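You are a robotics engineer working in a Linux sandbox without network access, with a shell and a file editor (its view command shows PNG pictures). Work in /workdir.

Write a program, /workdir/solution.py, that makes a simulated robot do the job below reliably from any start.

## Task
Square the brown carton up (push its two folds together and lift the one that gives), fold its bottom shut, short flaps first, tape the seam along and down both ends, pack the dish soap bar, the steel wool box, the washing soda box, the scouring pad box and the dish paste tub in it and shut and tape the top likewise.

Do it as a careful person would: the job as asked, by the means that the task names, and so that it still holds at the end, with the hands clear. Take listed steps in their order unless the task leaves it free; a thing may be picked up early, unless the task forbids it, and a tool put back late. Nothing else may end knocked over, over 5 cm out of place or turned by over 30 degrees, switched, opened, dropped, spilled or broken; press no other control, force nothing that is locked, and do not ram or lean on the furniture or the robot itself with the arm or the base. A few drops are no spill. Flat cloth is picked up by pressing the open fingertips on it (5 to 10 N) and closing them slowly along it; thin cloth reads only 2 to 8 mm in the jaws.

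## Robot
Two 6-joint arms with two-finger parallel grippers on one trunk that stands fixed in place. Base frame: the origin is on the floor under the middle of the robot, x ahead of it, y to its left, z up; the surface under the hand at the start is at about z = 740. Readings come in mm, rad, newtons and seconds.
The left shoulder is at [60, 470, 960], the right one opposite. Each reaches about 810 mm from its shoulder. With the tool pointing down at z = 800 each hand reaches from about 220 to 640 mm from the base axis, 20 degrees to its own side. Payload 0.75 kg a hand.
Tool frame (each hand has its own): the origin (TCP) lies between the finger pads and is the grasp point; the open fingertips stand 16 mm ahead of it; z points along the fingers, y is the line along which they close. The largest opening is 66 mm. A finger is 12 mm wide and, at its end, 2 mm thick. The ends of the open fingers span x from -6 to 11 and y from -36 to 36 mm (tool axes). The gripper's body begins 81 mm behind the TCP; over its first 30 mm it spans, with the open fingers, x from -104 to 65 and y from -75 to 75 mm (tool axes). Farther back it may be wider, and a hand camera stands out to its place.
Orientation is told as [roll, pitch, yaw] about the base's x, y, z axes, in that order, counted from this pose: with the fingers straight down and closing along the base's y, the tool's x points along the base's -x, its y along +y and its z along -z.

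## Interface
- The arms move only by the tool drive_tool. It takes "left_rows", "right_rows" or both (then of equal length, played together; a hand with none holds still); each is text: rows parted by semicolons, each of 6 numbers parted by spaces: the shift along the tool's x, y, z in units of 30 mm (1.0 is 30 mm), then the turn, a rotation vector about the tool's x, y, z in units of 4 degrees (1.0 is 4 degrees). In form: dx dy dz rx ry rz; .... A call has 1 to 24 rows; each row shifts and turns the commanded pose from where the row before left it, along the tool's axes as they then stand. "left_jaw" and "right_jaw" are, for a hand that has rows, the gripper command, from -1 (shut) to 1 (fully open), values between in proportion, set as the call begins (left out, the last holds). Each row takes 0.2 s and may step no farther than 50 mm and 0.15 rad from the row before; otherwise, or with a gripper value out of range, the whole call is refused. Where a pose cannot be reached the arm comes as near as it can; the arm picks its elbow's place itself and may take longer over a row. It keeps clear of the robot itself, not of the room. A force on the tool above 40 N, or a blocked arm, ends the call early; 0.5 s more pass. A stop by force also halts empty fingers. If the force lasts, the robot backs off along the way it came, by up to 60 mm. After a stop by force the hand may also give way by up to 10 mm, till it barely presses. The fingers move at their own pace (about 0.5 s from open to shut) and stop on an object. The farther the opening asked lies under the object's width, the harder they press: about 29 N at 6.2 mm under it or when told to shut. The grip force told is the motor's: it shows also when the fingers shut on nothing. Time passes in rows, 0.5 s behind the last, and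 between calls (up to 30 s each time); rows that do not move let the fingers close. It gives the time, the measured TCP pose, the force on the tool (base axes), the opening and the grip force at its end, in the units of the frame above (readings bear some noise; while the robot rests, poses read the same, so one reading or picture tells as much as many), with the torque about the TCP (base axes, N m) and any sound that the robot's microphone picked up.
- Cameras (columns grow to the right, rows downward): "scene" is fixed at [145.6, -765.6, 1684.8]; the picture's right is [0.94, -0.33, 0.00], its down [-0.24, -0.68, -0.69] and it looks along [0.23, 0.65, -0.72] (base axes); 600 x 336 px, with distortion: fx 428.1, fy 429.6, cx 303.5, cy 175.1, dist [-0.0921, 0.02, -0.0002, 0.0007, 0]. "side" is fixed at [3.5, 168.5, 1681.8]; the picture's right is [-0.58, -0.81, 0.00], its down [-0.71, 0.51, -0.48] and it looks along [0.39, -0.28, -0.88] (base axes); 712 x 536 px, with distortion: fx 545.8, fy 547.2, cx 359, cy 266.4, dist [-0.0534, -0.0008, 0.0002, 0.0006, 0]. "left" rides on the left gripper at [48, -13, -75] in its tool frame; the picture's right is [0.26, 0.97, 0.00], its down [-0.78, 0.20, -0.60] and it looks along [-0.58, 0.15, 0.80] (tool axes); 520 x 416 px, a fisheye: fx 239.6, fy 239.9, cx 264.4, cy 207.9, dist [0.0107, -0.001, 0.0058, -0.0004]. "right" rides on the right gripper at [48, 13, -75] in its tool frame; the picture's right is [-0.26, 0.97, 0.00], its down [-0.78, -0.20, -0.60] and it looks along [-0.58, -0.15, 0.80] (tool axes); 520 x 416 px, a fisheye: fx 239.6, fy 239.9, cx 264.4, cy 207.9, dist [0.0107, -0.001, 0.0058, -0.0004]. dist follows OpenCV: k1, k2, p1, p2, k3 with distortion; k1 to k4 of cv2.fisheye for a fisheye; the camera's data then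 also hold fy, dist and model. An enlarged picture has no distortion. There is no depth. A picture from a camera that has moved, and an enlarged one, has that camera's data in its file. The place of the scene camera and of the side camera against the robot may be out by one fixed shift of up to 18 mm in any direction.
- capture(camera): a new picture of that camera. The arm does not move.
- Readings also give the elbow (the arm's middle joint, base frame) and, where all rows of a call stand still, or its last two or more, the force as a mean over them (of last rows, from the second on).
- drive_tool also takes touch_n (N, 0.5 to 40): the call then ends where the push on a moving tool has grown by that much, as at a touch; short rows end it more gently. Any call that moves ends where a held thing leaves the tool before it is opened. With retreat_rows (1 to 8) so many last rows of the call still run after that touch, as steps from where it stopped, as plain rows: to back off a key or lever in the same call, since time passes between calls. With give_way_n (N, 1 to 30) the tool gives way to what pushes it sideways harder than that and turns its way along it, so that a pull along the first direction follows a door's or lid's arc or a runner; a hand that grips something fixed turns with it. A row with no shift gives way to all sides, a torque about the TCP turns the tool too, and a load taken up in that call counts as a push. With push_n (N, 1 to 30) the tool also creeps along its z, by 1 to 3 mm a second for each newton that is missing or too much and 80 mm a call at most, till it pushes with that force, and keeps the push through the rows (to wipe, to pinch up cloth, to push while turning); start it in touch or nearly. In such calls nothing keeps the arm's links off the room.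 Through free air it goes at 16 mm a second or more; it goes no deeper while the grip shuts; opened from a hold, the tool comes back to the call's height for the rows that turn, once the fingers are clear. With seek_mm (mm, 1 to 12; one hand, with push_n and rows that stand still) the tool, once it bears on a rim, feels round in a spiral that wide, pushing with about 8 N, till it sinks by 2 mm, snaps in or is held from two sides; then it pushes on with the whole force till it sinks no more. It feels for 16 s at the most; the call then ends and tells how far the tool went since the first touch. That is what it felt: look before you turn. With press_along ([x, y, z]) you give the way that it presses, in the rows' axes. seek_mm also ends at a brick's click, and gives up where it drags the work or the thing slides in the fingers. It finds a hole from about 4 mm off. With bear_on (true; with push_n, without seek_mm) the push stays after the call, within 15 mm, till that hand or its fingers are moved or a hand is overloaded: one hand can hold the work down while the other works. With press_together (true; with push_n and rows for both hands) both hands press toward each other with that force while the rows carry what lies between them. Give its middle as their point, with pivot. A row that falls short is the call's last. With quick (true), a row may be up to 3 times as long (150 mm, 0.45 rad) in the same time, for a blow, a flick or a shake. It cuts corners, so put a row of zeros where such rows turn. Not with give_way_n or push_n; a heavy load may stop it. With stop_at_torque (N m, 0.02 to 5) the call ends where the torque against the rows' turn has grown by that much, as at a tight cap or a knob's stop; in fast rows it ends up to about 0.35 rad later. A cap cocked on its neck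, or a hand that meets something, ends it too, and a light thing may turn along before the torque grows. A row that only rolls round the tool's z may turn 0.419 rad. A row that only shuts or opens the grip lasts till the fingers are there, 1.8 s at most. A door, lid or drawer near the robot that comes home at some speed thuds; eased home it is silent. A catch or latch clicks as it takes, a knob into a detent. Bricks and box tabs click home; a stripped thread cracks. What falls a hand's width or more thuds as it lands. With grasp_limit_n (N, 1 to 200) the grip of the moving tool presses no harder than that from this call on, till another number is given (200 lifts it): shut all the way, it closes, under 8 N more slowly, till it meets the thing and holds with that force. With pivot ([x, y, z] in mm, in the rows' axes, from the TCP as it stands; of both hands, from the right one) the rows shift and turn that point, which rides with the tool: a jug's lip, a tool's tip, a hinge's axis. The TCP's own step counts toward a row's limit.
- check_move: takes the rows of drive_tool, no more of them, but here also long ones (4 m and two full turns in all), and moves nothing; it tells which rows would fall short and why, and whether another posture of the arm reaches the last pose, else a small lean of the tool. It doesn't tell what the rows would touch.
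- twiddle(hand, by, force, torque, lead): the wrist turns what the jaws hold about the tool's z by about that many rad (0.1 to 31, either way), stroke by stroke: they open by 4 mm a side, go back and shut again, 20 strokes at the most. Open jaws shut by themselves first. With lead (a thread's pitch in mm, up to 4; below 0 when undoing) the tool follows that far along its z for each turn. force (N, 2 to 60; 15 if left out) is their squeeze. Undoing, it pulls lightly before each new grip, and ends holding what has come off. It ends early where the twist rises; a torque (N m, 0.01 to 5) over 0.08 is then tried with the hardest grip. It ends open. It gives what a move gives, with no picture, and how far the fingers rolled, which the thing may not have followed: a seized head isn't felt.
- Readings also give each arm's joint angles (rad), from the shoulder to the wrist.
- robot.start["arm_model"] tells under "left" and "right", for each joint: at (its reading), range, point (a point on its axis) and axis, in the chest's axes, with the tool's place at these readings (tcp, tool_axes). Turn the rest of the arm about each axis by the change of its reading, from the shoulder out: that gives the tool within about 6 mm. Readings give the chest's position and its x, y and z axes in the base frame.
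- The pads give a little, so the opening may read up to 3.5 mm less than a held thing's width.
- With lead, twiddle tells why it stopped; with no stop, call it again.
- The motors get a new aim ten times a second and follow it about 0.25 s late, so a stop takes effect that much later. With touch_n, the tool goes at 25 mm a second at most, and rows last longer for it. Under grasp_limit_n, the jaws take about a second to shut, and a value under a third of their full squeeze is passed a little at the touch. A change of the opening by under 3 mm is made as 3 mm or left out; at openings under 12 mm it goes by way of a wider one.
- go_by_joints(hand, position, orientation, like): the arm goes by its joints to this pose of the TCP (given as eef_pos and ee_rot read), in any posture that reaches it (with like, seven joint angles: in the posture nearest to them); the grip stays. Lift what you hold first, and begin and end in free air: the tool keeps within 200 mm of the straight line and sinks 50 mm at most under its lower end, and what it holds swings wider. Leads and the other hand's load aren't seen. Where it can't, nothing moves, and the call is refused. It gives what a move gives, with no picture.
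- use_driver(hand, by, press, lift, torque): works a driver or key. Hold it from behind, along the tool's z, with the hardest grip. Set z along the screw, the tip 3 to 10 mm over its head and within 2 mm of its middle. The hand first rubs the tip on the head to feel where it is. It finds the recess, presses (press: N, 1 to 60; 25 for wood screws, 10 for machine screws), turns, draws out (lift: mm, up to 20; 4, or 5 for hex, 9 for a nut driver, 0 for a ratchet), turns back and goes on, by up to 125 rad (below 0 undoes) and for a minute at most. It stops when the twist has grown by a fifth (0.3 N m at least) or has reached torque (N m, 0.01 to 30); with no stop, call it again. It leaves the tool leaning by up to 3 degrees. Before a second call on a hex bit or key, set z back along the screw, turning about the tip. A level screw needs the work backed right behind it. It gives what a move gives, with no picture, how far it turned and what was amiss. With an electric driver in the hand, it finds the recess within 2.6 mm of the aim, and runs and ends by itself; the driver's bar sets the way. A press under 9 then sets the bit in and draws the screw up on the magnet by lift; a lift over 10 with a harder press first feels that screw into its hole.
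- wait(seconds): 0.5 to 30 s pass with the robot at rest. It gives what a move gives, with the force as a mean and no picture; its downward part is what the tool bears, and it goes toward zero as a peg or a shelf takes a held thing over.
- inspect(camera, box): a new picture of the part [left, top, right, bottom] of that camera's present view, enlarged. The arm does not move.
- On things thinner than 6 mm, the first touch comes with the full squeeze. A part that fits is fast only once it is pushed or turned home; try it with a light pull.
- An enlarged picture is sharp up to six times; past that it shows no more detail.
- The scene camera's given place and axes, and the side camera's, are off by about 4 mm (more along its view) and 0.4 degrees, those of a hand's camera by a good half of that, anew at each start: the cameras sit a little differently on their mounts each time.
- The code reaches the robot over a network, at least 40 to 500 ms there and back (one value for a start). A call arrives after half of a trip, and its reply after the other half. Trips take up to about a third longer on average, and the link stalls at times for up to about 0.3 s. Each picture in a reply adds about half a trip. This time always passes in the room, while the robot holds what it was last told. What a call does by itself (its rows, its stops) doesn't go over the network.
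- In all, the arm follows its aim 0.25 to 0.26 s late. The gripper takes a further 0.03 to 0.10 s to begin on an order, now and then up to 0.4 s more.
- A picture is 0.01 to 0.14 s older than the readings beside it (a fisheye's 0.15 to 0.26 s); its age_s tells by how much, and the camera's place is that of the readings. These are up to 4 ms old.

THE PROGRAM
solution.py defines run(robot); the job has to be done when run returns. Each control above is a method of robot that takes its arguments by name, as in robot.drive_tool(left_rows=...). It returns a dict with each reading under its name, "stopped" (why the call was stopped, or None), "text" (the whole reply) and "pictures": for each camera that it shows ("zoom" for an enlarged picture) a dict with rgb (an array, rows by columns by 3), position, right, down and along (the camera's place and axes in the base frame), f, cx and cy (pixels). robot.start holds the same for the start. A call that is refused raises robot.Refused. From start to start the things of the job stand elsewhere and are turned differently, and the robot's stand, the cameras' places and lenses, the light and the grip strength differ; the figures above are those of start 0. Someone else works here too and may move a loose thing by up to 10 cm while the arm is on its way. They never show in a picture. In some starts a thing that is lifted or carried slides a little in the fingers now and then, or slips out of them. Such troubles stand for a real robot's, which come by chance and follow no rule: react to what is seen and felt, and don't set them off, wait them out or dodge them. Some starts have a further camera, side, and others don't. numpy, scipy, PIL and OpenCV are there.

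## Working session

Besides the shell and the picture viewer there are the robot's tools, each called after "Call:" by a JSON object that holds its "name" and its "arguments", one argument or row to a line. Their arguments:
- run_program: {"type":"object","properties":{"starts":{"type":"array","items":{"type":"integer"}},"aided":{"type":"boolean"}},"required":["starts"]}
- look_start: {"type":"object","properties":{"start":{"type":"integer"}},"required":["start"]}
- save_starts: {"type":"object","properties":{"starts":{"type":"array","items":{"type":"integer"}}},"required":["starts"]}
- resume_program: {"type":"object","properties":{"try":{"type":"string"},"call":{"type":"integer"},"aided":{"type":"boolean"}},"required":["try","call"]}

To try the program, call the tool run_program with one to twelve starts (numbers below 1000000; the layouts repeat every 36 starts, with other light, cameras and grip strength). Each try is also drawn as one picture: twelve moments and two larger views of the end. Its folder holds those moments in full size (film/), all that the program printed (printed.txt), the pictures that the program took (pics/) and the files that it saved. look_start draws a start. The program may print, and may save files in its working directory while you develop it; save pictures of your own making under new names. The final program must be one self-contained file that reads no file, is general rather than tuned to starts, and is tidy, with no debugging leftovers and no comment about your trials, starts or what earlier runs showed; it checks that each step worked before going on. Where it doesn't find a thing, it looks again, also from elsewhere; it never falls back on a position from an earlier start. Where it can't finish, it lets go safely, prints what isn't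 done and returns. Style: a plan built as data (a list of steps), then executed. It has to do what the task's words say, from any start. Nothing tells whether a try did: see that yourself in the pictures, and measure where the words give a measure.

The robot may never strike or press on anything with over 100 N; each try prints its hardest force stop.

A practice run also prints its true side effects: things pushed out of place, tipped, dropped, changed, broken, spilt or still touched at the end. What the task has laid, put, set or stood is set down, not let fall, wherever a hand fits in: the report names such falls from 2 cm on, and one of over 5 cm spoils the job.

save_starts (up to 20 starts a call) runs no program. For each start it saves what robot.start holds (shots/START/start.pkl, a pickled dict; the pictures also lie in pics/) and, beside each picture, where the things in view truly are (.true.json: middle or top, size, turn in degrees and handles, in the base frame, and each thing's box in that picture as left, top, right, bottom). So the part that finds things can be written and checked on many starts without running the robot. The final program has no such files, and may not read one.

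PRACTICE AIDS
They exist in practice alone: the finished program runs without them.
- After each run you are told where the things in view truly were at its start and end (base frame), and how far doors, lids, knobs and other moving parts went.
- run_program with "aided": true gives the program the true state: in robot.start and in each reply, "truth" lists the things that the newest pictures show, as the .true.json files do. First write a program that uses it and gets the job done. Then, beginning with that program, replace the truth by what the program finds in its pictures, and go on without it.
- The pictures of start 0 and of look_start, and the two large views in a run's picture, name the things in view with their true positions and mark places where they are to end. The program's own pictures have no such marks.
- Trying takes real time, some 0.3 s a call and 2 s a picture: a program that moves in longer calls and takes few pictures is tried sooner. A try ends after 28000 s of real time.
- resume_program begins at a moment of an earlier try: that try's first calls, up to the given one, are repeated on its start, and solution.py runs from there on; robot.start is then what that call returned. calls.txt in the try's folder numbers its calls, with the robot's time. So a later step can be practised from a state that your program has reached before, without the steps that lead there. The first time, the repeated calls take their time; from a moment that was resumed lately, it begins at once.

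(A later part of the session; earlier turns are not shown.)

```bash
cd /workdir && for d in runs/076_start* runs/073_start*; do echo -n "${d##*/}: "; grep -h "plumb\|held gun" $d/log.txt | sed -E 's/.*(plumb [0-9]+).*/\1/; s/.*held gun: (\[[^]]*\]).*/\1/' | tr '\n' ' '; grep -A1 "roll 215" $d/log.txt | grep -o "w[0-9]*$" | tr '\n' ' '; echo; done; grep -n "15 pack\|15 \|slip" runs/076_start1050/log.txt | grep -i "trouble\|==" | head
```

```text
076_start1011: [-0.01, -0.06, -0.01, 7.44, 1.88, -3.15] plumb 38 [-0.0, -0.07, -0.01, 6.32, 1.76, -3.08] plumb 44 w221 w223 
076_start1050: [-0.0, -0.17, -0.01, 6.41, 1.85, -2.44] [-0.01, -0.26, -0.0, 4.22, 1.05, -0.87] plumb 44 [-0.01, -0.22, 0.01, 2.92, 1.09, -1.52] [-0.01, -0.28, 0.01, 2.57, 0.91, -1.39] plumb 48 [-0.0, -0.22, 0.0, 3.42, 1.55, -1.39] [-0.02, -0.28, 0.01, 2.82, 0.66, -0.7] plumb 47 w235 w235 
076_start1087: [-0.01, 0.02, 0.0, 8.28, 1.35, -3.69] plumb 34 [-0.0, 0.0, 0.0, 6.71, 1.46, -3.52] plumb 40 w228 w228 
076_start1127: [0.0, -0.05, -0.0, 8.07, 1.19, -4.16] plumb 38 w222 
076_start1164: [0.0, -0.04, -0.01, 7.79, 2.15, -3.49] plumb 37 [0.0, -0.11, -0.01, 6.04, 1.63, -2.64] plumb 46 w220 w224 
076_start1204: [-0.01, -0.03, -0.01, 7.66, 1.35, -2.48] plumb 37 [-0.0, -0.22, -0.0, 3.87, 1.75, -2.15] [-0.03, -0.3, -0.0, 2.19, 1.28, -1.98] plumb 48 w222 w224 
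076_start1241: 
076_start1283: [-0.01, -0.06, -0.01, 5.96, 2.99, -3.45] plumb 38 [0.0, -0.03, -0.01, 5.03, 2.93, -4.36] plumb 42 w220 w220 
076_start1321: [-0.0, -0.06, -0.01, 8.08, 2.12, -3.64] plumb 39 [-0.0, -0.05, 0.01, 4.95, 0.98, -1.48] plumb 43 w222 w222 
076_start1358: [-0.01, -0.17, -0.01, 1.59, 1.84, -0.5] [-0.01, -0.28, 0.0, 1.49, 1.46, -0.23] plumb 45 [-0.0, -0.23, -0.01, 3.65, 2.65, -1.3] [-0.01, -0.36, -0.0, 1.32, 1.89, -0.16] plumb 51 w234 w230 
076_start1395: [-0.01, -0.22, -0.01, 6.76, 0.85, -2.12] [-0.01, -0.34, -0.0, 4.88, 0.55, -1.92] plumb 46 [-0.0, -0.22, -0.0, 6.97, 1.22, -2.03] [-0.02, -0.29, -0.01, 5.56, 0.97, -2.32] plumb 47 w237 w235 
076_start1432: [-0.01, -0.05, -0.01, 7.08, 1.87, -2.16] plumb 38 [-0.0, -0.07, -0.01, 5.99, 1.93, -3.09] plumb 43 w222 w226 
073_start514: [-0.01, -0.02, -0.0, 7.79, 1.53, -3.83] #286 plumb: l[380.8 -22.6 912.6] d[-1.9 -0.4 -1.3] F[-8.  6. 15.] w0 r[ 442.4 -187.6 1077.7] d[-1.7  5.3  2.6] F[ 7.  4. -4.] w22 Kb=88 Fb=90 Lb=91 Rb=90 box[341.5  16.5 861.5] 137 [-0.0, -0.15, -0.0, 6.83, 1.44, -3.83] #380 plumb: l[380.3 -25.  912.8] d[-1.1 -0.4 -1.2] F[-7.  5. 13.] w0 r[ 443.1 -185.6 1076.5] d[-4.4  5.2  1.4] F[ 8.  3. -2.] w22 Kb=90 Fb=90 Lb=90 Rb=90 box[344.   17.5 861.5] 138 w220 w224 
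073_start545: [0.0, -0.02, -0.0, 10.47, 1.71, -2.59] #261 plumb: l[404.1 -29.7 911.4] d[-4.4 -2.9 -2.6] F[-11.   8.  13.] w0 r[ 462.6 -197.9 1078.9] d[0.  0.8 3.7] F[ 4.  0. -5.] w22 Kb=87 Fb=90 Lb=90 Rb=90 Kt=4 box[377.5  19.5 862.5] 136 [-0.0, -0.01, -0.0, 8.56, 1.37, -2.01] #356 plumb: l[404.3 -30.2 910.8] d[-3.3 -1.6 -3.2] F[-11.   7.  14.] w0 r[ 467.6 -197.  1075.5] d[-0.8 -0.3  0.4] F[ 7.  4. -3.] w22 Kb=90 Fb=90 Lb=90 Rb=90 box[381.5  21.5 861.5] 136 [0.0, -0.01, -0.0, 9.61, 1.76, -2.73] #451 plumb: l[408.9 -27.7 911.2] d[-1.3  0.4 -2.8] F[-11.   9.  12.] w0 r[ 469.  -199.4 1081.7] d[-0.9 -1.5  6.6] F[ 6.  3. -4.] w22 Kb=90 Fb=90 Lb=90 Rb=90 box[384.   21.5 862. ] 136 [-0.0, -0.07, -0.0, 8.08, 1.28, -1.21] #785 plumb: l[396.  -33.  841.7] d[-2.7  3.3 -3. ] F[-10.   8.  15.] w0 r[ 450.7 -207.  1077. ] d[-2.4 -0.6  2. ] F[ 5.  4. -4.] w22 Kb=90 Fb=90 Kt=90 Ft=87 Lt=90 Rt=90 box[370.   14.5 792. ] 135 w221 w224 w224 w221 
073_start769: [-0.0, -0.04, -0.0, 10.41, 2.19, -4.56] #298 plumb: l[385. -26. 912.] d[-1.1 -0.9 -2. ] F[-8.  6. 13.] w0 r[ 446.1 -189.3 1079.5] d[-2.5  5.6  4.4] F[ 5.  3. -4.] w22 Kb=88 Fb=90 Lb=91 Rb=90 Kt=3 box[350.  15. 861.] 138 [-0.0, -0.06, 0.01, 6.57, 0.52, -2.2] #604 plumb: l[378.7 -33.1 843. ] d[-1.1 -1.3 -1.8] F[-7.  6. 15.] w0 r[ 440.  -195.3 1081.2] d[-2.1  3.7  6.1] F[ 3.  3. -5.] w22 Kb=90 Fb=90 Kt=90 Ft=87 Lt=90 Rt=90 box[347.  12. 792.] 137 w221 w223 
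073_start794: [-0.0, -0.05, -0.0, 9.75, 1.25, -3.47] #279 plumb: l[383.1 -26.4 911. ] d[-1.3  0.3 -2.9] F[-9.  7. 14.] w0 r[ 444.1 -192.1 1078.6] d[-3.4  4.3  3.5] F[ 7.  4. -2.] w22 Kb=88 Fb=90 Lb=91 Rb=90 box[350.5  18.5 861.5] 138 [-0.0, -0.07, -0.0, 9.04, 1.18, -2.41] #585 plumb: l[379.  -28.9 841.8] d[ 0.3  1.  -2.9] F[-8.  7. 16.] w0 r[ 435.7 -197.1 1077. ] d[-2.2  2.8  2. ] F[ 7.  3. -3.] w22 Kb=90 Rb=90 Kt=90 Ft=88 Lt=90 Rt=90 box[346.   17.5 792. ] 137 w220 w222 
073_start810: [-0.0, -0.21, -0.01, 7.87, 1.17, -2.35] #262 plumb: l[385.  -26.8 911.7] d[ 0.3 -2.3 -2.3] F[-8.  7. 14.] w0 r[ 445.2 -194.2 1075.1] d[-0.8 -0.1  0.1] F[ 6.  3. -2.] w22 Kb=88 Fb=90 Lb=91 Rb=90 box[345.   17.5 861.5] 138 [-0.0, -0.23, -0.01, 6.92, 0.89, -2.08] #585 plumb: l[380.  -31.4 842.4] d[-0.3  1.1 -2.4] F[-10.  10.  16.] w0 r[ 438.6 -203.9 1074.1] d[-1.2 -3.5 -1. ] F[ 5.  3. -4.] w22 Kb=90 Rb=90 Kt=90 Ft=87 Lt=90 Rt=90 box[345.   13.5 792. ] 136 w238 w230 
073_start849: 
073_start861: [-0.01, -0.21, -0.01, 3.24, 1.74, -0.98] #256 plumb: l[381.2 -22.8 912.8] d[-4.5 -1.4 -1.2] F[-9.  8. 15.] w0 r[ 443.4 -194.8 1075.9] d[-1.2 -0.5  0.8] F[ 5.  3. -5.] w22 Kb=88 Fb=90 Lb=92 Rb=90 box[348.5  19.5 861.5] 137 [-0.01, -0.21, -0.01, 3.14, 1.89, -1.14] #561 plumb: l[382.9 -33.9 843.6] d[ 0.  -1.7 -1.2] F[-6.  5. 15.] w0 r[ 446.8 -202.3 1074.5] d[ 1.7 -0.4 -0.6] F[ 7.  3. -3.] w22 Kb=90 Rb=90 Kt=90 Ft=88 Lt=90 Rt=90 box[348.   10.5 792. ] 137 w227 w227 
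073_start878: [0.01, -0.19, 0.0, 4.33, 1.52, -1.18] #282 plumb: l[383.6 -24.  913.2] d[-0.9 -0.4 -0.8] F[-10.   7.  14.] w0 r[ 444.7 -195.  1074.5] d[-1.7 -1.8 -0.6] F[ 7.  2. -4.] w22 Kb=88 Fb=90 Lb=92 Rb=91 box[343.   18.  861.5] 137 [-0.0, -0.19, 0.01, 2.47, 1.41, -0.59] #600 plumb: l[379.2 -36.3 844.2] d[-2.3 -2.1 -0.6] F[-7.  7. 16.] w0 r[ 437.8 -207.5 1072.4] d[-2.9 -1.6 -2.7] F[ 6.  2. -3.] w22 Kb=90 Fb=90 Kt=90 Ft=87 Lt=90 Rt=90 box[345.5   8.5 792. ] 135 w228 w230 
073_start904: [0.0, -0.01, 0.0, 3.17, 1.45, -1.18] #185 plumb: l[378.8 -26.3 912.7] d[-2.   0.3 -1.2] F[-9.  7. 13.] w0 r[ 441.3 -192.3 1077.7] d[-0.7  3.1  2.6] F[ 4.  2. -7.] w22 Kb=88 Fb=90 Lb=92 Rb=90 box[347.5  19.5 861.5] 137 [0.0, -0.07, 0.0, 0.81, 1.55, -1.91] #584 plumb: l[381.3 -33.4 843.6] d[ 1.4 -0.3 -1.2] F[-7.  8. 16.] w0 r[ 438.9 -199.9 1071.5] d[-1.9  2.4 -3.6] F[ 6.  4. -4.] w22 Kb=90 Rb=90 Kt=90 Ft=88 Lt=90 Rt=90 box[349.  14. 792.] 137 w220 w220 
073_start932: [-0.01, -0.11, -0.01, 6.94, 0.42, -3.74] #241 plumb: l[380.4 -27.5 911.5] d[ 0.6 -0.4 -2.5] F[-7.  7. 14.] w0 r[ 441.8 -194.4 1076.4] d[-2.1  0.9  1.3] F[ 6.  3. -4.] w22 Kb=88 Fb=90 Lb=91 Rb=90 box[343.5  16.5 862. ] 138 [-0.01, -0.06, -0.01, 6.23, 0.54, -4.81] #333 plumb: l[378.1 -30.5 911.7] d[-1.4 -1.4 -2.3] F[-8.  7. 14.] w0 r[ 444.2 -191.5 1076.3] d[-3.4  2.   1.2] F[ 6.  4. -4.] w22 Kb=90 Fb=90 Lb=91 Rb=90 box[346.   18.5 862. ] 139 [-0.01, -0.08, -0.01, 6.17, 0.77, -4.08] #426 plumb: l[379.  -28.3 911.9] d[-2.4  0.1 -2.1] F[-8.  7. 12.] w0 r[ 445.4 -191.1 1075.2] d[-3.9  1.3  0.1] F[ 7.  3. -3.] w22 Kb=90 Fb=90 Lb=90 Rb=90 box[347.5  19.5 862. ] 138 [-0.0, -0.15, 0.0, 5.87, 0.42, -4.72] #748 plumb: l[379.1 -29.4 842. ] d[-0.8  1.7 -2.7] F[-8.  8. 17.] w0 r[ 437.9 -197.  1071.9] d[-2.5  0.7 -3.2] F[ 6.  3. -3.] w22 Kb=90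 Rb=90 Kt=90 Ft=87 Lt=90 Rt=90 box[346.  18. 792.] 137 [-0.0, -0.14, 0.0, 6.24, 0.68, -4.37] #850 plumb: l[379.5 -28.6 842.2] d[-0.8  0.5 -2.5] F[-8.  8. 16.] w0 r[ 436.3 -197.3 1071.4] d[-2.9 -0.2 -3.5] F[ 4.  2. -6.] w22 Kb=90 Rb=90 Kt=90 Ft=90 Lt=90 Rt=90 box[348.5  18.5 792. ] 136 [-0.0, -0.15, 0.0, 6.3, 0.46, -4.4] #944 plumb: l[381.4 -28.7 842.4] d[-0.3  0.4 -2.3] F[-8.  9. 16.] w0 r[ 434.9 -195.7 1072.2] d[-2.9  1.6 -2.9] F[ 7.  3. -3.] w22 Kb=90 Rb=90 Kt=90 Ft=90 Lt=90 Rt=90 box[350.5  20.  792. ] 135 w231 w231 w231 w228 w228 w231 
073_start955: [0.0, -0.1, -0.0, 6.48, 2.96, -4.44] #175 plumb: l[380.7 -26.4 912.8] d[-3.6 -0.9 -1.2] F[-10.   8.  16.] w0 r[ 443.4 -198.4 1076.2] d[0.4 0.7 1.1] F[ 4.  3. -5.] w22 Kb=88 Fb=90 Lb=93 Rb=91 box[348.   24.  861.5] 137 w223 
073_start972: [-0.0, -0.1, -0.01, 8.11, 2.03, -4.42] #257 plumb: l[391.1 -30.6 912.3] d[-3.  -1.1 -1.7] F[-8.  8. 14.] w0 r[ 453.3 -203.9 1074.5] d[-0.7 -3.6 -0.5] F[ 3.  3. -6.] w22 Kb=88 Fb=90 Lb=90 Rb=90 box[351.    3.5 862. ] 136 [-0.0, -0.05, -0.01, 6.9, 1.74, -4.32] #556 plumb: l[378.6 -35.4 843. ] d[-0.9 -0.9 -1.6] F[-6.  6. 17.] w0 r[ 441.9 -206.5 1077.4] d[-0.7 -3.5  2.3] F[ 4.  4. -4.] w22 Kb=90 Rb=90 Kt=90 Ft=87 Lt=90 Rt=90 box[339.   2. 792.] 136 w221 w221 
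124:TROUBLE in 15 pack the scouring pad box at the right end : a move was stopped: stopped in row 6 (right hand): the held thing left the tool; the commanded pose is now the measured one call 391 t=748
139:== 15 pack the scouring pad box at the right end done at call 430 t=815
```

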